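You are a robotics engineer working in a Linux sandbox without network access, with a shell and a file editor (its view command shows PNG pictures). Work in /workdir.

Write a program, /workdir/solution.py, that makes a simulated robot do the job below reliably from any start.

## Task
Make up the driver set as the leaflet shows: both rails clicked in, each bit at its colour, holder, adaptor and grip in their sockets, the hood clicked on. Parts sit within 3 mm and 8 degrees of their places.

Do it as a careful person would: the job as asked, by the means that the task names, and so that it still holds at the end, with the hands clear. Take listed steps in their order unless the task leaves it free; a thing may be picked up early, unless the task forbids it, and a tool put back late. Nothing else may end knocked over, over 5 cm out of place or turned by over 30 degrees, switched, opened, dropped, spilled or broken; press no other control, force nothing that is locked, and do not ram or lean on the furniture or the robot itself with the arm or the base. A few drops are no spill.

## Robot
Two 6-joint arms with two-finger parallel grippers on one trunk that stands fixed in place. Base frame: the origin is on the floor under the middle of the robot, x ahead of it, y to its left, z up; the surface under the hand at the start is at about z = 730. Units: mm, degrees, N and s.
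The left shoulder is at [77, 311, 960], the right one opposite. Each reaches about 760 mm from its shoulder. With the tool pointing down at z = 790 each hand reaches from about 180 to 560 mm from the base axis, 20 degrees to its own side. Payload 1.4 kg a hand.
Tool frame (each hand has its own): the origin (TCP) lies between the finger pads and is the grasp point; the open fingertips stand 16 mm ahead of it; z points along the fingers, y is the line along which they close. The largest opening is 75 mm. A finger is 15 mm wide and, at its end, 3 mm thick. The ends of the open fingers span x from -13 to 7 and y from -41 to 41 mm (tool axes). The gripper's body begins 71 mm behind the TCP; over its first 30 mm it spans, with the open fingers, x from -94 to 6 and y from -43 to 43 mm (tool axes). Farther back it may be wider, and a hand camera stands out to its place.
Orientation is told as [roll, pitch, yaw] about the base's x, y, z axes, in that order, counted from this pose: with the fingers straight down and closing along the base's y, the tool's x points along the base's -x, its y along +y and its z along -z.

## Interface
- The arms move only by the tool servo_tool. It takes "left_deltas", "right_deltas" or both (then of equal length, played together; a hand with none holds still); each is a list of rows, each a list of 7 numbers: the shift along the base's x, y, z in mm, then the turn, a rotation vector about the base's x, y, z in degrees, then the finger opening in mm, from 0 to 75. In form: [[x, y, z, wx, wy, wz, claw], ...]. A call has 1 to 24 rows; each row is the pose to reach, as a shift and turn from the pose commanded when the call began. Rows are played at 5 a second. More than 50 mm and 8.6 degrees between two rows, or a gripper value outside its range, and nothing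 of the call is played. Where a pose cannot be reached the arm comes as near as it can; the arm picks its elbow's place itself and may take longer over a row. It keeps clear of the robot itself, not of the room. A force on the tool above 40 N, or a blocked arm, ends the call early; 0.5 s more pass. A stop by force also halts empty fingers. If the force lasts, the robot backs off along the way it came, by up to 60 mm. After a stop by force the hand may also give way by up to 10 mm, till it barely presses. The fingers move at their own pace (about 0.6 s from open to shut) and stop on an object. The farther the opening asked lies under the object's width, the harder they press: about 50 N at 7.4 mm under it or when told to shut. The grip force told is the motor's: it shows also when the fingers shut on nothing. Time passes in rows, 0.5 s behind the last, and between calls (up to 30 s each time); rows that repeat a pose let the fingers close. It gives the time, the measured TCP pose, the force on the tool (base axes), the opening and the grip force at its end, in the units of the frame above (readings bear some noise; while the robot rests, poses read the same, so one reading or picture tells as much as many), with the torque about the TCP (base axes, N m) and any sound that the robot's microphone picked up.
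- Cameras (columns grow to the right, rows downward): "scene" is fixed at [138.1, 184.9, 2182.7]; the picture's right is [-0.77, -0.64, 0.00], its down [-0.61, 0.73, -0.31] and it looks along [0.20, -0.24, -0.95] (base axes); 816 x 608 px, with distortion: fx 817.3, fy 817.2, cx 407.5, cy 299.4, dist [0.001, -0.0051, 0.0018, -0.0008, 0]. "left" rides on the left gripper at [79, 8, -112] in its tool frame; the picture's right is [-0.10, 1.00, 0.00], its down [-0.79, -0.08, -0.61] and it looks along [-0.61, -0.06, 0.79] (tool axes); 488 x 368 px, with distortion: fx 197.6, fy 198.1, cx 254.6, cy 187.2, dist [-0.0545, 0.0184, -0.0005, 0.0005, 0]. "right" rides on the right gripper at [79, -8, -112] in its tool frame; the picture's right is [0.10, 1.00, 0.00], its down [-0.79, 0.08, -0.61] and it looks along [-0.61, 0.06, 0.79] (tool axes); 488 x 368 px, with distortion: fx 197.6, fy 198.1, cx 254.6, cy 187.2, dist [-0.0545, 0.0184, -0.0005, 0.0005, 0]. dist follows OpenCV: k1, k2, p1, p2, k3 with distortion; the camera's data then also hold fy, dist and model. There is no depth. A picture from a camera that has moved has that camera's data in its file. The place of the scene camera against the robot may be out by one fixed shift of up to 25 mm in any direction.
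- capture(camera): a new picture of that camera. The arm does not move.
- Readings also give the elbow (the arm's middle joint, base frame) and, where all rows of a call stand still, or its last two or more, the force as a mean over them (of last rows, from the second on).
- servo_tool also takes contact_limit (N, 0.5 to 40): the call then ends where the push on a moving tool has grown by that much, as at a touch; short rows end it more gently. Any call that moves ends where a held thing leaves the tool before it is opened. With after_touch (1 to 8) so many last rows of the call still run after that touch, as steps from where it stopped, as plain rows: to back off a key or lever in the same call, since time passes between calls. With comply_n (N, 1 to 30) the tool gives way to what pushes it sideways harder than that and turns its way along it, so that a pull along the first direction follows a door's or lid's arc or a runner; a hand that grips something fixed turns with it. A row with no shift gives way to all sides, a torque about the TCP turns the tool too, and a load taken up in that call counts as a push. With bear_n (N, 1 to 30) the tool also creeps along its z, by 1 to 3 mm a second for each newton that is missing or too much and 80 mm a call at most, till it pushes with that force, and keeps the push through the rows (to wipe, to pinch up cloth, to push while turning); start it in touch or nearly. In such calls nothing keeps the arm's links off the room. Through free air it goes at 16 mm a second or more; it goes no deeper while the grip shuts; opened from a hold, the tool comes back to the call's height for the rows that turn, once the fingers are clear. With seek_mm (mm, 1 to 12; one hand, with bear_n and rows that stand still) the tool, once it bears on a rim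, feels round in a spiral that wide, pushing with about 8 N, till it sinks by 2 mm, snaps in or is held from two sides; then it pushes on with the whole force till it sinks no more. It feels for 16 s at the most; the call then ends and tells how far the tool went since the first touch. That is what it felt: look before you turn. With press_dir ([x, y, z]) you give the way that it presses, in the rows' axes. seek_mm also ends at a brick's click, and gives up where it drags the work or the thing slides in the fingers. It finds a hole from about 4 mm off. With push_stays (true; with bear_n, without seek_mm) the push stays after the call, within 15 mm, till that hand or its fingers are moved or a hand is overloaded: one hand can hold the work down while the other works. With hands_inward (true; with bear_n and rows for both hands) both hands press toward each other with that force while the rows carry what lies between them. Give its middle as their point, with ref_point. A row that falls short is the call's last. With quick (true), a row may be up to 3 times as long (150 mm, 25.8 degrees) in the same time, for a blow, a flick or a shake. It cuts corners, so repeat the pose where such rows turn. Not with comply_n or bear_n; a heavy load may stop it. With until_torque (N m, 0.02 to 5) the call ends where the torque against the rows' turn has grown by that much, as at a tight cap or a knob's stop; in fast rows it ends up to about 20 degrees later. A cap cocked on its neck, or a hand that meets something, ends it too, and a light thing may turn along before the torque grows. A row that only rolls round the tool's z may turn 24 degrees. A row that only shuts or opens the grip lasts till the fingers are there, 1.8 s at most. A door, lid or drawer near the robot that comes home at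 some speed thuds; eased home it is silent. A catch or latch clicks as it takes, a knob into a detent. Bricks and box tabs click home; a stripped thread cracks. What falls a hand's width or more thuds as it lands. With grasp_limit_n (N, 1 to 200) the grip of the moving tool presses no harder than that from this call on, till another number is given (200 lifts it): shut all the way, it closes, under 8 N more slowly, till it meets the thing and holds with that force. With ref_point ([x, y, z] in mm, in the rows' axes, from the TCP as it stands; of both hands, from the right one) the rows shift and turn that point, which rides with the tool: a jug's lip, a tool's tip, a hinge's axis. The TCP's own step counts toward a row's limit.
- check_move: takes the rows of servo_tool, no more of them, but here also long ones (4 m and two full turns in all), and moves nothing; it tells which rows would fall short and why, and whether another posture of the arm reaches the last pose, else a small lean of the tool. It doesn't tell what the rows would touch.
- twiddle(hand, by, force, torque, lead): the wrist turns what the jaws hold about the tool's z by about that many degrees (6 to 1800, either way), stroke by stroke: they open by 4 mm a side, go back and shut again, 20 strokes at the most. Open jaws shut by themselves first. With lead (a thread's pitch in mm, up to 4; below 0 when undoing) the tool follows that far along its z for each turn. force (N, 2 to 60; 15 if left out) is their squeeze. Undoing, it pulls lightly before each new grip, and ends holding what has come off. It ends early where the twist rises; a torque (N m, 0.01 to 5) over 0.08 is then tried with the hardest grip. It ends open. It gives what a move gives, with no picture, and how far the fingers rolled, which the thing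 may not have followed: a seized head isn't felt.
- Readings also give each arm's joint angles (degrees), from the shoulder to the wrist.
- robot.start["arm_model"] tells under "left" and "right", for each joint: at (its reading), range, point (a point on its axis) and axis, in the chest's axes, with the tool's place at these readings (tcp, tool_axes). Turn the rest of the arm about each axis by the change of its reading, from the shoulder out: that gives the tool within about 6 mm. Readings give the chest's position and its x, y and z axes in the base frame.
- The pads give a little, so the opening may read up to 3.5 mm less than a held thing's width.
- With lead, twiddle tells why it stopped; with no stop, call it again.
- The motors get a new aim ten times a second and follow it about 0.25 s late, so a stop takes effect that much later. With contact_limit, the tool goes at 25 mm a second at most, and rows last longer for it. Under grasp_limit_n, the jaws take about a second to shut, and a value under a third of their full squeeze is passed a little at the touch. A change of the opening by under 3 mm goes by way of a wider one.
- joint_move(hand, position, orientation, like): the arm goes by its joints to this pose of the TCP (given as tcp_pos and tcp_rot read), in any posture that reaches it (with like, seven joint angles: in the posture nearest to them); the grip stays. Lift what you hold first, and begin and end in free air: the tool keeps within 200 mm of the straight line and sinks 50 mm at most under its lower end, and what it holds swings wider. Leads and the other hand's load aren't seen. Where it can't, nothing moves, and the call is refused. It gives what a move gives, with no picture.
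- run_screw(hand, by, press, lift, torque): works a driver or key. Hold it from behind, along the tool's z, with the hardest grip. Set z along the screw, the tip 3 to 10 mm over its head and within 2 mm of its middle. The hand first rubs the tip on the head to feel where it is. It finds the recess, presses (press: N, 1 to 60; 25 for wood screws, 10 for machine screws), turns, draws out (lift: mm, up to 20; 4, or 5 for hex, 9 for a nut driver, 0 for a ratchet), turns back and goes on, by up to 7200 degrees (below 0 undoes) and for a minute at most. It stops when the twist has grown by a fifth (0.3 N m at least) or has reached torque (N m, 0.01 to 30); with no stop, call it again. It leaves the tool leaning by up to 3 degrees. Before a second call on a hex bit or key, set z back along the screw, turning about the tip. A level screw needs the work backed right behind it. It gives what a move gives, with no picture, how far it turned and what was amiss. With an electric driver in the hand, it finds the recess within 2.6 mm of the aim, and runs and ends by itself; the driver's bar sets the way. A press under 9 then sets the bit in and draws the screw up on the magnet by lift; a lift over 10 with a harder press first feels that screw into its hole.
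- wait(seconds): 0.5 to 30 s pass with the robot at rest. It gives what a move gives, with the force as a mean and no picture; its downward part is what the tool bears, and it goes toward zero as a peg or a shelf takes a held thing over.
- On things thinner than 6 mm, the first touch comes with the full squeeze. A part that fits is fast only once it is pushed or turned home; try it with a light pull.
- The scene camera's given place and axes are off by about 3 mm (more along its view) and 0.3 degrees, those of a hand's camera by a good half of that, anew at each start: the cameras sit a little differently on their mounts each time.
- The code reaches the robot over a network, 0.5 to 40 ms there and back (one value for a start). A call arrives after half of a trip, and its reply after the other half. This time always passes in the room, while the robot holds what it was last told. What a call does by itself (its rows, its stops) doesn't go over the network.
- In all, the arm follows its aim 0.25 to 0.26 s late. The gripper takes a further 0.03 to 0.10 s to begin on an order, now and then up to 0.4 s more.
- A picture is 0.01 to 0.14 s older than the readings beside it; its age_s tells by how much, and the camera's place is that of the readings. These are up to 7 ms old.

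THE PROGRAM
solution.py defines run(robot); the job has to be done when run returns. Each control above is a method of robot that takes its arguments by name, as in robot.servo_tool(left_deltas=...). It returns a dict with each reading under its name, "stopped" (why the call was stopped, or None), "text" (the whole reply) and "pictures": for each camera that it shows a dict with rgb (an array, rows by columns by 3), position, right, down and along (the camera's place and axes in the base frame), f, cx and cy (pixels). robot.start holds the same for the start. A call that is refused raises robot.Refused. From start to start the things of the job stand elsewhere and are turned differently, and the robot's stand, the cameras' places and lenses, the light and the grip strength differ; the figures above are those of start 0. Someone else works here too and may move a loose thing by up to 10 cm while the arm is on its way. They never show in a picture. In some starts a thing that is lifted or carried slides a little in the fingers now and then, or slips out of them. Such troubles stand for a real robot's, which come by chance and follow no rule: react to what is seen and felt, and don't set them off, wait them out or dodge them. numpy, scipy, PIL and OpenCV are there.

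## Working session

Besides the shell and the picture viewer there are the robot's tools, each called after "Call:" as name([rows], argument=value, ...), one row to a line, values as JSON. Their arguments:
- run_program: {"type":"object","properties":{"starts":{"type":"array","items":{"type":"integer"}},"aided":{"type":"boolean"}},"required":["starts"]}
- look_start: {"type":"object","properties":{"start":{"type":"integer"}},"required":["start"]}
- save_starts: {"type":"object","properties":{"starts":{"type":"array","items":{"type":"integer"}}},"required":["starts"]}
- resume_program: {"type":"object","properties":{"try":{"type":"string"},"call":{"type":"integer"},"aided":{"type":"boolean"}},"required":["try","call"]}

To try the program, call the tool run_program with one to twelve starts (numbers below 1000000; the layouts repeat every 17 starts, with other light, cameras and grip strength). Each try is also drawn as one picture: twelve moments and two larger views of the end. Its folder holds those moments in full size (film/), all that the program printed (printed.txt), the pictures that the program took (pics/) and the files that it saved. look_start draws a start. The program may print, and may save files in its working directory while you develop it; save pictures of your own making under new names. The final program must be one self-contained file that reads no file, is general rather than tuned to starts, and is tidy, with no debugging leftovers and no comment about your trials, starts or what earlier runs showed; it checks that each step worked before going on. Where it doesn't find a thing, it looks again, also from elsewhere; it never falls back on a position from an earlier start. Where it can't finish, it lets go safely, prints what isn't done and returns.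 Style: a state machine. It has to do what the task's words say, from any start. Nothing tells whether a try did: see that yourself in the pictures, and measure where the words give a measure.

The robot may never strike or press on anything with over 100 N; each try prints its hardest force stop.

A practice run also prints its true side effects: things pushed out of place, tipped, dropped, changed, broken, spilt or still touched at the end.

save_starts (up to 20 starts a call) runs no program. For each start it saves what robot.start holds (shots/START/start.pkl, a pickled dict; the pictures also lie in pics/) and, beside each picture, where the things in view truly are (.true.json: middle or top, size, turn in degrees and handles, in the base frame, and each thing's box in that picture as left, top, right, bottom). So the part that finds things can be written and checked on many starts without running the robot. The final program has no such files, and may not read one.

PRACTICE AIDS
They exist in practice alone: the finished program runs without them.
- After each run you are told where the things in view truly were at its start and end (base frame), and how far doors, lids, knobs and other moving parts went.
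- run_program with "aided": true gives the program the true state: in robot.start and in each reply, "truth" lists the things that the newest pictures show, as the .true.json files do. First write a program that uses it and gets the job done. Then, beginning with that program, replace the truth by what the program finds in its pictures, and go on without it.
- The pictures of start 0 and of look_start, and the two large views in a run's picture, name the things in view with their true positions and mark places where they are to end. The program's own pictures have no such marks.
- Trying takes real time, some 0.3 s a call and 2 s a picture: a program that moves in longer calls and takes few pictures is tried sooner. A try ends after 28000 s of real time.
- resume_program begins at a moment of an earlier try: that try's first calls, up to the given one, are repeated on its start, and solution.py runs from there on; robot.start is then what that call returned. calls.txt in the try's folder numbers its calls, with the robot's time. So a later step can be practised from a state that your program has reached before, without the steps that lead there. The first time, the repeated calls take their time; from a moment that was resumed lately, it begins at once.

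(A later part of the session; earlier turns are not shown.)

```bash
cd /workdir; cat src/40_chain.py src/50_arm.py
```

```text
# ---------------------------------------------------------------------------------------------
# Kinematics
# ---------------------------------------------------------------------------------------------

JOINTS = [0, 1, 3, 4, 5, 6]                 # the readings that belong to real joints
STRAIGHT = 14.0                             # the elbow's angle when the arm is stretched


def wrapped(angle):
    return (angle + 180) % 360 - 180


class Chain:
    """Kinematics of one arm: a swivel, three parallel joints and two wrist joints whose axes meet."""

    def __init__(self, start, side):
        model = start["arm_model"][side]
        chest = pose(start["chest position"], Rotation.from_matrix(np.array(start["chest axes"]).T).as_matrix())
        self.zero = np.array(model["at"])[JOINTS]
        self.low, self.high = np.array(model["range"])[JOINTS].T
        self.points = carry(chest, np.array(model["point"])[JOINTS])
        self.axes = unit(np.array(model["axis"])[JOINTS] @ chest[:3, :3].T)
        self.crosses = np.array([np.cross(np.eye(3), axis) for axis in self.axes])
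        self.tool = chest @ pose(model["tcp"], Rotation.from_matrix(np.array(model["tool_axes"]).T).as_matrix())
        self.shoulder = self.points[0]

        self.plain = np.r_[self.zero[:4], 90.0, self.zero[5]]
        tool, axes, points = self.links(self.plain)
        wrist = points[5] + axes[5] * ((points[4] - points[5]) @ axes[5])
        self.wrist = carry(inverse(tool), wrist)
        self.outward = np.cross(axes[1], EZ)
        self.bones = np.diff((np.vstack([self.shoulder, points[1:4], wrist]) @ np.c_[self.outward, EZ]) @ [1, 1j])
        self.gimbal = Rotation.from_matrix(np.c_[axes[4], axes[1], np.cross(axes[4], axes[1])]).as_matrix()
        self.from_gimbal = tool[:3, :3].T @ self.gimbal
        self.senses = np.sign([axes[0, 2], axes[5] @ self.gimbal[:, 2]])

    def links(self, angles):
        """The tool's pose, and each joint's axis and a point on it."""
        bend = np.radians(np.asarray(angles, float) - self.zero)[..., None, None]
        steps = np.zeros(bend.shape[:-2] + (4, 4))
        steps[..., :3, :3] = (np.eye(3) + np.sin(bend) * self.crosses
                              + (1 - np.cos(bend)) * (self.crosses @ self.crosses))
        steps[..., :3, 3] = self.points - np.einsum("...jab,jb->...ja", steps[..., :3, :3], self.points)
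        steps[..., 3, 3] = 1
        for k in range(1, 6):
            steps[..., k, :, :] = steps[..., k - 1, :, :] @ steps[..., k, :, :]
        axes = np.einsum("...jab,jb->...ja", steps[..., :3, :3], self.axes)
        points = np.einsum("...jab,jb->...ja", steps[..., :3, :3], self.points) + steps[..., :3, 3]
        return steps[..., 5, :, :] @ self.tool, axes, points

    def forward(self, angles):
        return self.links(angles)[0]

    def rates(self, angles, point=None):
        """How a point of the tool moves (mm) and turns (degrees) for a degree of each joint."""
        tool, axes, points = self.links(angles)
        point = tool[:3, 3] if point is None else point
        return np.vstack([np.radians(np.cross(axes, point - points)).T, axes.T])

    def solve(self, frames):
        """Joint angles for tool poses, and the room that is left: mm of reach or twice the degrees to a limit."""
        frames = np.asarray(frames, float)
        flat = frames.reshape(-1, 4, 4)
        wrist = flat[:, :3, :3] @ self.wrist + flat[:, :3, 3] - self.shoulder
        swing = np.arctan2(wrist[:, 1], wrist[:, 0]) - np.radians(azimuth(self.outward))
        back = Rotation.from_rotvec(-swing[:, None] * EZ).as_matrix()
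        rest = self.gimbal.T @ back @ flat[:, :3, :3] @ self.from_gimbal
        pitch = np.arctan2(rest[:, 0, 2], rest[:, 2, 2])
        side, roll = -np.arcsin(np.clip(rest[:, 1, 2], -1, 1)), np.arctan2(rest[:, 1, 0], rest[:, 1, 1])
        stub, upper, fore, hand = self.bones
        span = np.hypot(wrist[:, 0], wrist[:, 1]) + 1j * wrist[:, 2] - stub - hand * np.exp(-1j * pitch)
        fold = np.arccos(np.clip((abs(span) ** 2 - abs(upper) ** 2 - abs(fore) ** 2) / abs(2 * upper * fore), -1, 1))
        lift = np.angle(span) - np.angle(abs(upper) + abs(fore) * np.exp(-1j * fold))
        first, second = np.angle(upper) - lift, np.angle(fore) - (lift - fold)
        bends = np.c_[swing * self.senses[0], first, second - first, pitch - second, side, roll * self.senses[1]]
        angles = wrapped(self.plain + np.degrees(bends))
        room = np.minimum(abs(upper) + abs(fore) - abs(span),
                          2 * np.minimum(angles - self.low, self.high - angles).min(1))
        return angles.reshape(frames.shape[:-2] + (6,)), room.reshape(frames.shape[:-2])


# ---------------------------------------------------------------------------------------------
# One arm. "tool" is the pose that the motors tell, "true" the pose that the pictures have shown.
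# ---------------------------------------------------------------------------------------------

LAG = np.array([0.27, 1.42, 0.72, 0.68, 0.72, 0.68])        # how far friction holds each joint back
DROOP = np.array([0.0, 0.2, 0.05, 0.0, 0.0, 0.0])           # where in that band gravity leaves it
JERK = np.array([0.16, 0.17, 0.28, 0.13, 0.13, 0.13])       # how uncertain a joint's stop is
SPRING = np.array([70.0, 70.0, 70.0, 10.0, 10.0, 10.0])     # the joints' stiffness, N m per radian
WIDE_OPEN = 75.0


class Setback(Exception):
    """A step did not go as planned."""


class Sag:
    """Learns from pictures how far the hand truly is from its readings, posture by posture."""

    STEADY = np.array([0.8, 1.0, 1.2, 2.0, 1.8, 1.8]) ** 2
    CHANGING = np.array([0.25, 0.5, 0.6, 0.9, 0.7, 0.5]) ** 2
    SLACK = np.array([0.15, 0.1, 0.1, 0.2, 0.1, 0.1]) ** 2
    SHIFT = np.diag([12.0, 12.0, 4.0, 0.0, 0.0, 0.0]) ** 2
    FRAME = np.diag([3.0, 3.0, 3.0, 0.3, 0.3, 0.3]) ** 2
    SPAN = np.array([45.0, 35.0, 45.0, 45.0, 40.0, 70.0])

    def __init__(self, chain):
        self.chain = chain
        self.travel = 0.0
        self.looks = []
        self.shift = np.zeros(3)            # the part of the error that no posture changes

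    def site(self, angles, travel):
        return angles[None], self.chain.rates(angles)[None], np.array([travel])

    def likeness(self, these, those):
        (qa, ja, ta), (qb, jb, tb) = these, those
        near = np.exp(-0.5 * np.sum(((qa[:, None] - qb) / self.SPAN) ** 2, axis=2))[..., None]
        recent = np.exp(-np.abs(ta[:, None] - tb) / 4.0)[..., None]
        joints = self.STEADY + near * self.CHANGING + recent * self.SLACK
        blocks = np.einsum("aij,abj,bkj->aibk", ja, joints, jb)
        blocks += (0.5 + 0.5 * near[:, None]) * self.FRAME[None, :, None, :] + self.SHIFT[None, :, None, :]
        return blocks.reshape(6 * len(qa), 6 * len(qb))

    def learn(self, angles, error, spread):
        if len(self.looks) >= 45:
            older = self.sites[0][:-3] / self.SPAN
            gaps = np.linalg.norm(older[:, None] - older, axis=2) + 99 * np.tri(len(older))
            del self.looks[gaps.min(1).argmin()]
        self.looks.append((self.site(angles, self.travel), error, spread))
        sites, errors, spreads = zip(*self.looks)
        self.sites = [np.concatenate(column) for column in zip(*sites)]
        self.inverse = np.linalg.inv(self.likeness(self.sites, self.sites) + block_diag(*spreads))
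        self.weights = self.inverse @ np.concatenate(errors)
        self.shift = (self.SHIFT @ self.weights.reshape(-1, 6).sum(0))[:3]

    def expect(self, angles, travel=0.0):
        """The likely error at these angles, reached after that much more travel, and its covariance."""
        here = self.site(angles, self.travel + travel)
        own = self.likeness(here, here)
        if not self.looks:
            return np.zeros(6), own
        shared = self.likeness(here, self.sites)
        return shared @ self.weights, own - shared @ self.inverse @ shared.T


class Arm:
    def __init__(self, robot, side):
        self.robot, self.side = robot, side
        self.chain = Chain(robot.start, side)
        self.sag = Sag(self.chain)
        self.angles, self.heard = self.chain.zero, ""
        self.take(robot.start)
        self.command, self.claw = self.angles, min(self.opening, WIDE_OPEN)
        self.home, self.bias = self.angles, np.zeros(6)
        self.mount = self.told_mount = inverse(self.tool) @ camera_pose(robot.start["pictures"][side])
        self.calibrated, self.adrift, self.parked, self.load = False, False, True, None

    def take(self, reply):
        rot = Rotation.from_euler("xyz", reply[self.side + "_tcp_rot"], degrees=True).as_matrix()
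        self.note(pose(reply[self.side + "_tcp_pos"], rot @ TOOL_DOWN),
                  np.array(reply[self.side + "_joint angles"])[JOINTS])
        self.opening = reply[self.side + "_opening"]
        self.heard += str(reply.get("heard", ""))
        self.force = np.array(reply[self.side + "_contact_force"])  #D

    def note(self, tool, rough):
        """Sharpens the rounded joint angles with the tool's pose."""
        rates = self.chain.rates(rough)
        angles = rough + np.linalg.solve(rates.T @ rates + np.eye(6),
                                         rates.T @ step_between(self.chain.forward(rough), tool))
        self.sag.travel += np.abs(angles - self.angles).max()
        self.angles, self.tool = angles, self.chain.forward(angles)
        self.true = nudged(self.tool, self.sag.expect(angles)[0])

    def solve(self, frames):
        """Rough joint angles for true poses, and the room that they leave."""
        return self.chain.solve(shifted(frames, -self.sag.shift))

    def angles_for(self, frame):
        """The joint readings at which the hand truly has this pose."""
        angles = self.solve(frame)[0]
        for _ in range(3):
            error = self.sag.expect(angles, np.abs(angles - self.angles).max())[0]
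            angles = self.chain.solve(nudged(frame, -error))[0]
        return angles

    def send(self, commands, claws=None):
        """Plays joint commands, with more rows put between any two that lie too far apart."""
        claws = np.broadcast_to(self.claw if claws is None else claws, len(commands)).clip(0, WIDE_OPEN)
        rows = [(self.command, self.claw)]
        for command, claw in zip(np.clip(commands, self.chain.low + 0.3, self.chain.high - 0.3), claws):
            step = step_between(*self.chain.forward(np.array([rows[-1][0], command])))
            count = int(max(length(step[:3]) / 46, length(step[3:]) / 8.0)) + 1
            rows += [(between, float(claw)) for between in np.linspace(rows[-1][0], command, count + 1)[1:]]
        for first in range(1, len(rows), 24):
            some, aim = rows[first:first + 24], self.chain.forward(self.command)
            deltas = [step_between(aim, self.chain.forward(command)).tolist() + [claw] for command, claw in some]
            reply = self.robot.servo_tool(**{self.side + "_deltas": deltas})
            self.take(reply)
            self.command, self.claw = some[-1]
            if reply["stopped"]:
                self.command, self.bias, self.adrift = self.angles, np.zeros(6), True
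                raise Setback(reply["stopped"])

    def rows_along(self, path, pace, ease):
        """Commands for a path of joint angles: paced, and set ahead of each joint by its friction."""
        path = np.array([self.angles] + list(path))
        frames = self.chain.forward(path)
        steps = np.array([step_between(a, b) for a, b in zip(frames, frames[1:])])
        cost = np.hypot(np.linalg.norm(steps[:, :3], axis=1) / 42, np.linalg.norm(steps[:, 3:], axis=1) / 7.5)
        along = np.r_[0, np.cumsum(cost + 1e-6)]
        marks = [along[-1]]
        while marks[-1] > 0:
            marks.append(marks[-1] - min(pace, 0.06 * 2.2 ** (len(marks) - 1) if ease else pace))
        marks = (np.array(marks[-2::-1]) - marks[-1]) * along[-1] / (along[-1] - marks[-1])
        wanted = np.array([np.interp(marks, along, column) for column in path.T]).T
        lead, rows = np.clip(self.command - self.bias - self.angles + DROOP, -LAG, LAG), []
        for before, angles in zip(np.vstack([path[0], wanted]), wanted):
            lead = np.clip(lead + 8 * (angles - before), -LAG, LAG)
            rows.append(angles + lead - DROOP)
        return rows

    def line(self, start, goal):
        """Joint angles along the straight line between two postures."""
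        first, last = self.chain.forward(np.array([start, goal]))
        step = step_between(first, last)
        shares = np.linspace(0, 1, int(length(step[:3]) / 10 + length(step[3:]) / 3) + 2)
        return list(self.chain.solve([nudged(first, step * share) for share in shares])[0][1:])

    def move(self, frames, claw=None, pace=1.0, rest=True):
        """Takes the hand along straight lines through these true poses."""
        path = [self.angles]
        for frame in frames:
            path += self.line(path[-1], self.angles_for(frame))
        rows = self.rows_along(path[1:], pace, rest)
        if rest:
            rows += [rows[-1], 0.3 * rows[-1] + 0.7 * (path[-1] - DROOP)]
        self.bias, self.parked = np.zeros(6), False
        self.send(rows, claw)
        if rest and length(step_between(self.tool, self.chain.forward(path[-1]))[:3]) > 18:
            self.adrift = True
            raise Setback("the hand fell short")

    def trim(self, point, wish, weights):
        """A small step (shift of a point on the tool, turn) by those joints that can make it most exactly."""
        rates = self.chain.rates(self.angles, point - self.sag.shift) * np.asarray(weights)[:, None]
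        wish, best = wish * weights, (np.inf, None)
        for chosen in itertools.product((0.0, 1.0), repeat=6):
            some = rates * chosen
            step = np.linalg.solve(some.T @ some + 0.02 * np.eye(6), some.T @ wish)
            cost = np.sum((some @ step - wish) ** 2) + np.sum((some * JERK) ** 2)
            best = min(best, (cost, step), key=lambda pair: pair[0])
        step = best[1]
        moving = np.abs(step) > 0.04
        if moving.any():
            goal, lead = self.angles + step - DROOP, np.sign(step) * moving * LAG
            self.send([goal + lead - 0.6 * step, goal + lead - 0.2 * step, goal + lead, goal + lead, goal + 0.2 * lead])
        return moving.any()

    def press(self, point, step, force, claw=None):
        """Moves a point of the tool by a step (shift, turn about it) while it pushes down with this force."""
        goal = nudged(pose(point), np.asarray(step, float)) @ pose(-point) @ self.true
        target = self.angles + self.solve(goal)[0] - self.solve(self.true)[0]
        rates = np.degrees(self.chain.rates(self.angles, point - self.sag.shift)[2]) / 1000
        bias = np.degrees(-force * rates / SPRING)
        rows = self.rows_along(self.line(self.angles, target), 0.08, False)
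        rows += [rows[-1]] * 2
        shares = np.minimum(np.arange(1, len(rows) + 1) / (len(rows) - 1), 1)[:, None]
        rows, self.bias = rows + self.bias + shares * (bias - self.bias), bias
        self.send(rows, None if claw is None else np.interp(range(len(rows)), (0, len(rows) - 2), (self.claw, claw)))

    def relax(self):
        self.bias = np.zeros(6)
        self.send([self.angles])

    def set_claw(self, claw):
        self.send([self.command], claw)

    def reset_aim(self, frame):
        """Goes to a pose in free air by a call that makes the commanded pose known again."""
        command = np.clip(self.angles_for(frame), self.chain.low + 2, self.chain.high - 2) - DROOP
        aim = self.chain.forward(command)
        rot = Rotation.from_matrix(aim[:3, :3] @ TOOL_DOWN).as_euler("xyz", degrees=True)
        self.take(self.robot.joint_move(hand=self.side, position=aim[:3, 3].tolist(), orientation=rot.tolist(),
                                        like=np.insert(command, 2, 0).tolist()))
        self.command, self.bias, self.adrift = command, np.zeros(6), False

    def picture(self):
        """A view from the hand's camera, at the pose that is expected and with the play that this has."""
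        reply = self.robot.capture(camera=self.side)
        picture = reply["pictures"][self.side]
        self.heard += str(reply.get("heard", ""))
        self.note(camera_pose(picture) @ inverse(self.told_mount), self.angles)
        view = View(picture, self.true, self.mount)
        view.play = np.linalg.inv(2 * self.sag.expect(self.angles)[1] + np.diag([0.5, 0.5, 0.5, 0.2, 0.2, 0.2]) ** 2)
        return view

    def learn(self, view):
        """Takes in what the picture itself, without the expectation, tells of the hand's pose."""
        weight = np.linalg.inv(view.spread)
        spread = np.linalg.inv(weight - view.play + stiffness([30, 30, 30, 10, 10, 10]))
        error = step_between(self.tool, self.true) + spread @ weight @ step_between(self.true, view.frame)
        self.sag.learn(self.angles, error, spread + np.diag([0.05, 0.05, 0.05, 0.02, 0.02, 0.02]) ** 2)
        self.true = view.frame
```

```bash
cd /workdir; cat src/60_bench.py src/70_plan.py src/80_hands.py
```

```text
# ---------------------------------------------------------------------------------------------
# The bench: what is known of the things on the table, kept up to date by looking.
# ---------------------------------------------------------------------------------------------

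BOARD_TOP = 740.0
CASE_PLAY = np.array([0.15, 0.15, 0.01, 0.01, 0.01, 0.06])      # how far each may have moved since the last look
SEAT_PLAY = np.array([0.3, 0.3, 0.1, 0.1, 0.1, 0.3])
ASKEW_PLAY = np.array([1.0, 1.0, 1.0, 2.0, 2.0, 2.0])
HELD_PLAY = np.array([0.25, 0.15, 0.25, 0.3, 0.5, 0.3])
SLID_PLAY = np.array([3.0, 0.2, 3.0, 0.5, 7.0, 0.5])


class Bench:
    def __init__(self):
        self.parts = set_of_parts()
        self.board, self.case = Body(board_shape(), None), Body(case_shape(), None, CASE_PLAY)
        self.leaflet = Body(leaflet_shape(), None, used=False)
        self.view = self.ground = None

    def locate(self, view):
        """Finds the board, with the case on it, and the leaflet behind it in a view from afar."""
        outline = Body(Shape(self.board.shape.pieces + self.case.shape.pieces[:9]), pose((500, -50, BOARD_TOP)))
        places = lattice(range(380, 620, 6), range(-260, 200, 6), [BOARD_TOP])
        sweep(view, [outline], outline, level_poses(places, range(-4, 5, 2)), 3.0)
        outline.play = np.array([5, 5, 5, 0.1, 0.1, 1])
        search(view, [outline], outline)
        outline.play = np.array([15, 15, 15, 0.3, 0.3, 1])
        fit([view], [outline], (4.0, 2.0, 1.5))
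        log("board", outline.frame[:3, 3], outline.match)  #D
        if outline.match < 0.3:
            return False
        level = level_poses([(*outline.frame[:2, 3], BOARD_TOP)], [azimuth(outline.frame[:, 0])])[0]
        view.frame = level @ inverse(outline.frame) @ view.frame
        self.board.frame = self.case.frame = level

        both = [Body(outline.shape, level, used=False), Body(self.leaflet.shape, level @ pose((230, 0, -BOARD_THICK)))]
        places = lattice(range(190, 300, 4), range(-150, 150, 4), [-BOARD_THICK])
        sweep(view, both, both[1], level @ level_poses(places, range(-10, 11, 2)), 2.0)
        both[1].play = np.array([5, 5, 0.1, 0.1, 3, 2])
        fit([view], both, (4.0, 2.0, 1.5))
        self.leaflet.frame = both[1].frame
        self.ground = Relief(self.board, [self.board, self.case, self.leaflet])
        log("leaflet", step_between(level, self.leaflet.frame), both[1].match)  #D
        return True

    @property
    def top(self):
        return self.board.frame[2, 3]

    def on_board(self, x, y, z=0.0):
        return carry(self.board.frame, (x, y, z))

    def lying(self):
        """The parts whose places are known and that no hand holds."""
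        return [part for part in self.parts if part.found and not part.on_hand]

    def relief(self, without=None):
        """All that a hand could run into. A part that went missing may still be where it was."""
        parts = [part for part in self.parts if part.frame is not None and not part.on_hand and part is not without]
        return Relief(self.board, [self.board, self.case, self.leaflet] + parts)

    def seat_of(self, part):
        """Where a part's foot belongs. A bit's seat goes with its rail."""
        seat = self.case.frame @ part.seat
        if part.rail is not None and part.rail.seated:
            seat = part.rail.frame @ inverse(self.nearest_seat(part.rail, part.rail.frame)) @ seat
        return seat

    def nearest_seat(self, part, frame):
        """The part's seat, turned so that it is most like this pose."""
        seats = self.seat_of(part) @ part.seats()
        return seats[(seats[:, :3, 0] @ frame[:3, 0]).argmax()]

    def bodies(self, arm):
        """The bodies that this hand's camera can meet, each with its play, and the poses that some are tied to."""
        ties = {}
        for part in self.lying():
            part.used = not part.seated or isinstance(part, Block)
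            if not part.seated:
                part.play = ASKEW_PLAY if part.askew else part.resting_play(part.frame, 1.0, 2.0)
            elif part.used:
                part.play, ties[part] = SEAT_PLAY, self.nearest_seat(part, part.frame)
            else:
                part.play, part.frame = None, self.seat_of(part)
        held = [] if arm.load is None else [arm.load]
        for part in held:
            part.used, part.play, ties[part] = True, HELD_PLAY, part.anchor
        fingers = Body(finger_shape(arm.opening), np.eye(4), on_hand=True, used=False)
        return [self.board, self.case, self.leaflet, fingers] + self.lying() + held, ties

    def calibrate(self, arm):
        """Finds out from the fingers, open and half shut, how the camera sits on the hand."""
        frame, play = np.eye(4), np.array([1.8, 1.5, 1.8, 0.2, 0.2, 0.2])
        for claw in (20, WIDE_OPEN):
            arm.set_claw(claw)
            view, fingers = arm.picture(), Body(finger_shape(arm.opening), frame, play, on_hand=True)
            view.play = None
            fit([view], [fingers, Body(self.board.shape, self.board.frame, used=False)], (4.0, 2.0, 1.5))
            frame, play = fingers.frame, np.linalg.inv(fingers.spread)
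        arm.mount, arm.calibrated = inverse(frame) @ arm.mount, True
        log("calib", arm.side, step_between(np.eye(4), frame), fingers.match)  #D

    def look(self, arm, survey=True):
        """Takes a picture and learns from it where the hand is and, in a survey, what has changed."""
        view = self.view = arm.picture()
        bodies, ties = self.bodies(arm)
        placed = self.place(view, bodies, ties)
        shot(arm, view, bodies, placed)  #D
        if not placed:
            return False
        arm.learn(view)
        if arm.load is not None and (survey or arm.load.match < 0.45):
            self.follow_slide(view, bodies, arm.load)
        if survey:
            self.take_stock(view, arm)
        return True

    def place(self, view, bodies, ties):
        """Fits the view, searching ever more widely, till the board and the case are seen where they should be."""
        before, play = {item: item.frame for item in [view] + bodies}, view.play
        unsure = np.trace(np.linalg.inv(play)[:3, :3]) > 12
        for attempt, wider in enumerate((1, 1, 2, 2, 3)):
            if attempt or unsure:
                view.play = play / wider ** 2
                search(view, bodies, view, (6.0, 4.0, 2.5, 1.5) if attempt else (4.0, 2.5, 1.5), attempt)
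            view.play = play
            fit([view], bodies, (4.0, 2.0, 1.5), {**before, **ties})
            seen = self.board.seen + self.case.seen
            view.match = (self.board.seen * self.board.match + self.case.seen * self.case.match) / max(seen, 1e-6)
            view.attempt, view.seen = attempt, seen  #D
            if view.match > 0.42 and seen > 20:
                return True
            for item, frame in before.items():
                item.frame = frame
        return False

    @staticmethod
    def follow_slide(view, bodies, part):
        """Finds a held part anew if it has slid between the pads."""
        trial = Body(part.shape, part.frame, SLID_PLAY, on_hand=True)
        scene = [body.backdrop() for body in bodies if body is not part] + [trial]
        for wider in (1, 2.5):
            trial.frame, trial.play = part.frame, SLID_PLAY * (wider, 1, wider, 1, wider, 1)
            search(view, scene, trial, (2.5, 1.5))
            fit([view.fixed()], scene, (2.5, 1.5))
            gone = np.linalg.norm(carry(trial.frame, part.shape.cloud) - carry(part.anchor, part.shape.cloud), axis=1)
            if trial.match > part.match + 0.1 or (gone.max() > 1.8 and trial.match > part.match - 0.01):
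                log("slid", part.name, step_between(part.anchor, trial.frame), part.match, trial.match)  #D
                part.frame = part.anchor = trial.frame
                part.match = trial.match
            if part.match > 0.55:
                break

    def take_stock(self, view, arm):
        """Gives up the loose parts that are not where they were, and looks for all that are missing."""
        for part in self.lying():
            reach = length(part.centre - view.camera[:3, 3])
            if not part.seated and part.seen > 12 and part.match < 0.3 and reach < SIGHT:
                log("doubt", part.name, part.seen, part.match, reach)  #D
                part.found = False
        missing = [part for part in self.parts if not part.found]
        if not missing:
            return
        finder = Finder(view.fixed(), self.bodies(arm)[0], self.ground)
        for part, trial in finder.assign(missing):
            stayed = part.frame is not None and length(step_between(part.frame, trial.frame)[:5]) < 5
            if stayed and isinstance(part, Peg):
                trial.frame = pose(trial.frame[:3, 3], part.frame[:3, :3])
            part.keyed = trial.in_hole or (stayed and part.keyed)
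            part.frame, part.askew, part.found = trial.frame, trial.askew, True
            log("found", part.name, carry(inverse(self.board.frame), part.centre), part.frame[2, :3], trial.colour, trial.match, trial.askew, part.keyed)  #D

    def check_seat(self, arm, part):
        """Whether the last view shows the part in its seat; None if it shows too little of it."""
        seat = self.nearest_seat(part, part.frame)
        others = [body.backdrop() for body in self.bodies(arm)[0] if body is not part]
        trial = Body(part.shape, seat, np.array([1, 1, 3, 2, 2, 2]))
        fit([self.view.fixed()], others + [trial], (4.0, 2.0, 1.5))
        out = np.linalg.norm(carry(trial.frame, part.middle) - carry(seat, part.middle))
        log("check", part.name, step_between(seat, trial.frame), trial.seen, trial.match)  #D
        return None if trial.seen < 15 else trial.match > 0.3 and out < 2.8


# ---------------------------------------------------------------------------------------------
# Planning: which hand takes a part how, and where it is put down if it has to be taken anew.
# ---------------------------------------------------------------------------------------------

PICK_GAP, LEAVE_GAP = 6.5, 3.5              # how far each finger stands off a part
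DETOUR, DEAD_END = 6.0, 200.0               # the cost of putting a part down, and of not getting on from there
NEAREST_FLOOR = 290.0                       # nothing is put down nearer to the robot than this

Way = collections.namedtuple("Way", "cost arm grasp release rest")     # rest is None if it ends in the seat


class Planner:
    """Plans for one part among the things as they stand now."""

    def __init__(self, bench, arms, part):
        self.bench, self.arms, self.part = bench, arms, part
        self.relief = bench.relief(without=part)

    def costs(self, arm, frames, grasps, gap):
        """How awkward it is to hold the part at each frame (rows) by each grasp (columns)."""
        tools = frames[:, None] @ grasps.tools
        out = np.full(tools.shape[:2], np.inf)
        rows, columns = np.nonzero(tools[..., 2, 2] < -0.35)
        tools = tools[rows, columns]
        room = arm.solve(tools)[1] if len(tools) else np.zeros(0)
        rows, columns, tools, room = (values[room > 5] for values in (rows, columns, tools, room))
        lean = np.degrees(np.arctan2(-tools[:, 2, 0], -tools[:, 2, 2]))
        cost = 6 * np.clip((45 - room) / 40, 0, 1) ** 2 + ((lean - 18) / 28) ** 2
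        for some in np.array_split(np.arange(len(tools)), len(tools) // 3000 + 1):
            points = hand_at(opened(tools[some], gap), np.minimum(grasps.widths[columns[some]] + 2 * gap, WIDE_OPEN))
            free = ~self.relief.touches(points, HAND_GRADES).any(1)
            some, near = some[free], self.relief.touches(points[free], HAND_GRADES + 1).sum(1)
            out[rows[some], columns[some]] = cost[some] + 0.5 * np.sqrt(near)
        return out

    def seat_costs(self, arm, grasps):
        """The seats (rows) by each grasp. A foot whose turn is not known needs room to be twisted."""
        seats = self.bench.seat_of(self.part) @ self.part.seats()
        out = np.full((len(seats), len(grasps.rows)), np.inf)
        if grasps.final.any():
            out[:, grasps.final] = self.costs(arm, seats, grasps.only(grasps.final), LEAVE_GAP)
        if self.part.lead_in and not self.part.keyed:
            out = 0.6 * out + 0.4 * np.maximum(np.roll(out, 1, 0), np.roll(out, -1, 0))
        return out

    def floors(self, rest):
        """Level poses on open ground at which the part has room to rest like this."""
        outline = carry(rest, self.part.shape.cloud)[:, :2]
        low, high = outline.min(0) - 8, outline.max(0) + 8
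        spots = lattice(range(-170, 171, 34), range(-340, 341, 40), [0])
        spots[spots[:, 0] < BOARD_X[0], 2] = -BOARD_THICK
        frames = self.bench.board.frame @ level_poses(spots, range(0, 360, 30))
        patch = lattice(*(np.linspace(a, b, int((b - a) / 5) + 2) for a, b in zip(low, high)), [0])
        rise = self.relief.under(carry_each(frames, patch)) - frames[:, 2:3, 3]
        frames = frames[(np.abs(rise) < 1).all(1) & (frames[:, 0, 3] > NEAREST_FLOOR)]
        central = self.bench.on_board(0, 0) * (0.8, 0.5, 1)
        return frames[np.argsort(np.linalg.norm(frames[:, :3, 3] - central, axis=1), kind="stable")[:420]]

    def detours(self, firsts, stages, regrasps):
        """Poses to let the part go at, how it rests then, and for each arm's grasps the cost of all that follows."""
        floors = [self.floors(rest) for rest, _ in stages]
        rests, releases = (np.concatenate([floor @ stage[k] for floor, stage in zip(floors, stages)]) for k in (0, 1))
        releases = shifted(releases, EZ)
        extra = DETOUR + 4 * np.abs(rests - releases)[:, :3, :3].max((1, 2))
        plain = self.part.grasps.only(self.part.grasps.plain)
        takes = {arm: self.costs(arm, rests, plain, PICK_GAP) + plain.costs for arm in self.arms}
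        puts = {arm: self.costs(arm, releases, plain, LEAVE_GAP) for arm in self.arms if regrasps > 1}
        ahead = {arm: self.seat_costs(arm, plain).min(0) for arm in self.arms}
        for _ in range(regrasps):
            left = extra + np.min([(takes[arm] + ahead[arm]).min(1, initial=DEAD_END) for arm in self.arms], axis=0)
            ahead = {arm: np.minimum(ahead[arm], (puts[arm] + left[:, None]).min(0)) for arm in puts}
        return releases, rests, {arm: self.costs(arm, releases, grasps, LEAVE_GAP) + left[:, None]
                                 for arm, grasps in firsts.items()}

    def best_way(self, firsts, spent):
        """The cheapest way into the seat that begins with one of these grasps."""
        best, stages = None, self.part.stages()
        level = [stage for stage in stages if stage[0][2, 2] > 0.9]
        for regrasps, good_enough in ((0, DETOUR + 5), (1, 2 * DETOUR + 14), (3, 0)):
            if regrasps:
                releases, rests, tables = self.detours(firsts, level if regrasps == 1 else stages, regrasps)
            else:
                releases = self.bench.seat_of(self.part) @ self.part.seats()
                rests, tables = [None] * len(releases), {arm: self.seat_costs(arm, firsts[arm]) for arm in firsts}
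            for arm, table in tables.items():
                total = table + spent[arm]
                if total.min(initial=np.inf) < (best.cost if best else np.inf):
                    row, column = np.unravel_index(total.argmin(), total.shape)
                    best = Way(total.min(), arm, column, releases[row], rests[row])
            if best and best.cost < good_enough:
                break
        return best

    def pick(self):
        """The arm and the grasp with which to take the part from where it rests, if there are any."""
        grasps, choices, firsts, spent = self.part.grasps, {}, {}, {}
        for arm in self.arms:
            cost = self.costs(arm, self.part.frame[None], grasps, PICK_GAP)[0] + grasps.costs + arm.parked * 0.7
            for side, tool in self.part.misses:
                cost += 3 * (side == arm.side) * (np.abs(grasps.tools - tool)[:, :3, :3].max((1, 2)) < 0.25)
            chosen = np.isfinite(cost) & (np.argsort(np.argsort(cost)) < 200)
            if chosen.any():
                choices[arm], spent[arm] = grasps.only(chosen).rows, cost[chosen]
                firsts[arm] = Grasps(self.part.held_by(row[0], row[3]) for row in choices[arm])
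        way = self.best_way(firsts, spent) if firsts else None
        self.way = way  #D
        return way and (way.arm, choices[way.arm][way.grasp])

    def delivery(self, arm, final):
        """Where to take the part that this arm holds."""
        grasp = inverse(self.part.frame), self.part.breadth(self.part.frame), 0.0, final, False
        return self.best_way({arm: Grasps([grasp])}, {arm: 0.0})

    def twists(self, arm):
        """Steps by which the held part can be twisted in its hole: first the way with more room, then back."""
        frame, angles = arm.true @ self.part.frame, np.arange(8, 57, 8)
        grasp = Grasps([(inverse(self.part.frame), self.part.width, 0.0, True, False)])
        rooms = []
        for sense in (1, -1):
            frames = frame @ level_poses([(0, 0, 0)], sense * angles)
            rooms.append((int(np.cumprod(np.isfinite(self.costs(arm, frames, grasp, 0.0)[:, 0])).sum()), sense))
        (less, _), (more, sense) = sorted(rooms)
        return [8 * sense] * more + [-8 * sense] * (more + min(less, 7 - more))


# ---------------------------------------------------------------------------------------------
# Moves over the bench. One hand works at a time; the other waits where it began.
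# ---------------------------------------------------------------------------------------------

LEVEL = 80.0                                # over the board: higher than any part stands
RUN_IN = 18.0                               # the last stretch to a grasp, which runs between the pads


class Hands:
    def __init__(self, robot, bench):
        self.bench = bench
        self.arms = [Arm(robot, "left"), Arm(robot, "right")]

    def lack(self, arm, tools):
        """How much higher the hand would have to be at each pose to pass over everything with its load."""
        points = hand_at(tools, [WIDE_OPEN if arm.load is None else arm.opening])
        if arm.load is not None:
            points = np.concatenate([points, carry_each(tools @ arm.load.frame, arm.load.shape.cloud)], axis=1)
        ground = self.bench.ground
        floor = np.maximum(ground.grades[(3, *ground.cells(points))], self.bench.top + LEVEL)
        return (floor - points[..., 2]).max(1).clip(0)

    def way_out(self, arm, tool):
        """The poses by which a hand leaves this one for free air, if it isn't there yet."""
        if self.lack(arm, tool[None])[0] < 8:
            return [tool]
        clear = shifted(tool, RUN_IN * (upward(tool) if arm.load is None else EZ))
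        return [clear, shifted(clear, EZ * self.lack(arm, clear[None])[0])]

    def rise(self, arm):
        way = self.way_out(arm, arm.true)
        if len(way) > 1:
            arm.move(way, pace=0.45)

    def descend(self, arm, tool):
        clear, over = (self.way_out(arm, tool) * 2)[:2]
        arm.move([shifted(clear, EZ * max(over[2, 3] - clear[2, 3] - 14, 0)), clear, tool], pace=0.45)

    def travel(self, arm, tool, claw=None):
        """Takes a hand through free air to above this pose."""
        for other in self.arms:
            if other is not arm:
                self.park(other)
        self.cross(arm, self.way_out(arm, tool)[-1], claw)

    def cross(self, arm, goal, claw):
        self.rise(arm)
        first, last = arm.solve(np.array([arm.true, goal]))[0]
        between = np.linspace(first, last, int(np.abs(last - first).max() / 10) + 3)
        frames = shifted(arm.chain.forward(between), arm.sag.shift)
        lack = self.lack(arm, frames)
        lack = np.maximum(lack[1:-1], 0.6 * np.maximum(lack[2:], lack[:-2]))
        arm.move(list(shifted(frames[1:-1], np.outer(lack, EZ))) + [goal], claw)

    def park(self, arm):
        if not arm.parked:
            home = arm.chain.forward(arm.home)
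            self.cross(arm, nudged(home, arm.sag.expect(arm.home)[0]), None if arm.load else WIDE_OPEN)
            arm.parked = True

    def look_at(self, point, height=105.0, roll=0.0):
        """Looks at a point with the hand that does so best, from as steep as can be. Tells which it was."""
        options = []
        for arm, lean in itertools.product(self.arms, (12, 22, 32, 42, 52)):
            axes = tool_axes(azimuth(point - arm.chain.shoulder), lean, roll)
            tool = pose(point + axes[:, 2] * height / axes[2, 2], axes)
            cost = lean + 6 * arm.parked + length(point - arm.chain.shoulder) / 15
            options.append((cost + 20 * max(25 - arm.solve(tool)[1], 0), arm, tool))
        _, arm, tool = min(options, key=lambda option: option[0])
        self.travel(arm, tool, WIDE_OPEN)
        if not arm.calibrated:
            self.bench.calibrate(arm)
        return arm if self.bench.look(arm) else None

    def look(self, arm, survey=True):
        """Looks from where the hand is; from a little higher if that tells nothing."""
        if not self.bench.look(arm, survey):
            arm.move([shifted(arm.true, 4 * EZ)], pace=0.3)
            if not self.bench.look(arm, survey):
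                raise Setback("the picture does not tell where the hand is")

    def align(self, arm, goal, point, weights, near, trims):
        """Looks and trims till a point of the tool is near enough to where the goal has it. Tells the rest."""
        while True:
            self.look(arm, survey=False)
            tip, wish = carry(arm.true, point), step_between(arm.true, goal())
            wish[:3] = carry(goal(), point) - tip
            log("  align", wish, length(wish * weights))  #D
            trims -= 1
            if length(wish * weights) < near or trims < 0 or not arm.trim(tip, wish, weights):
                return length(wish * weights)
```

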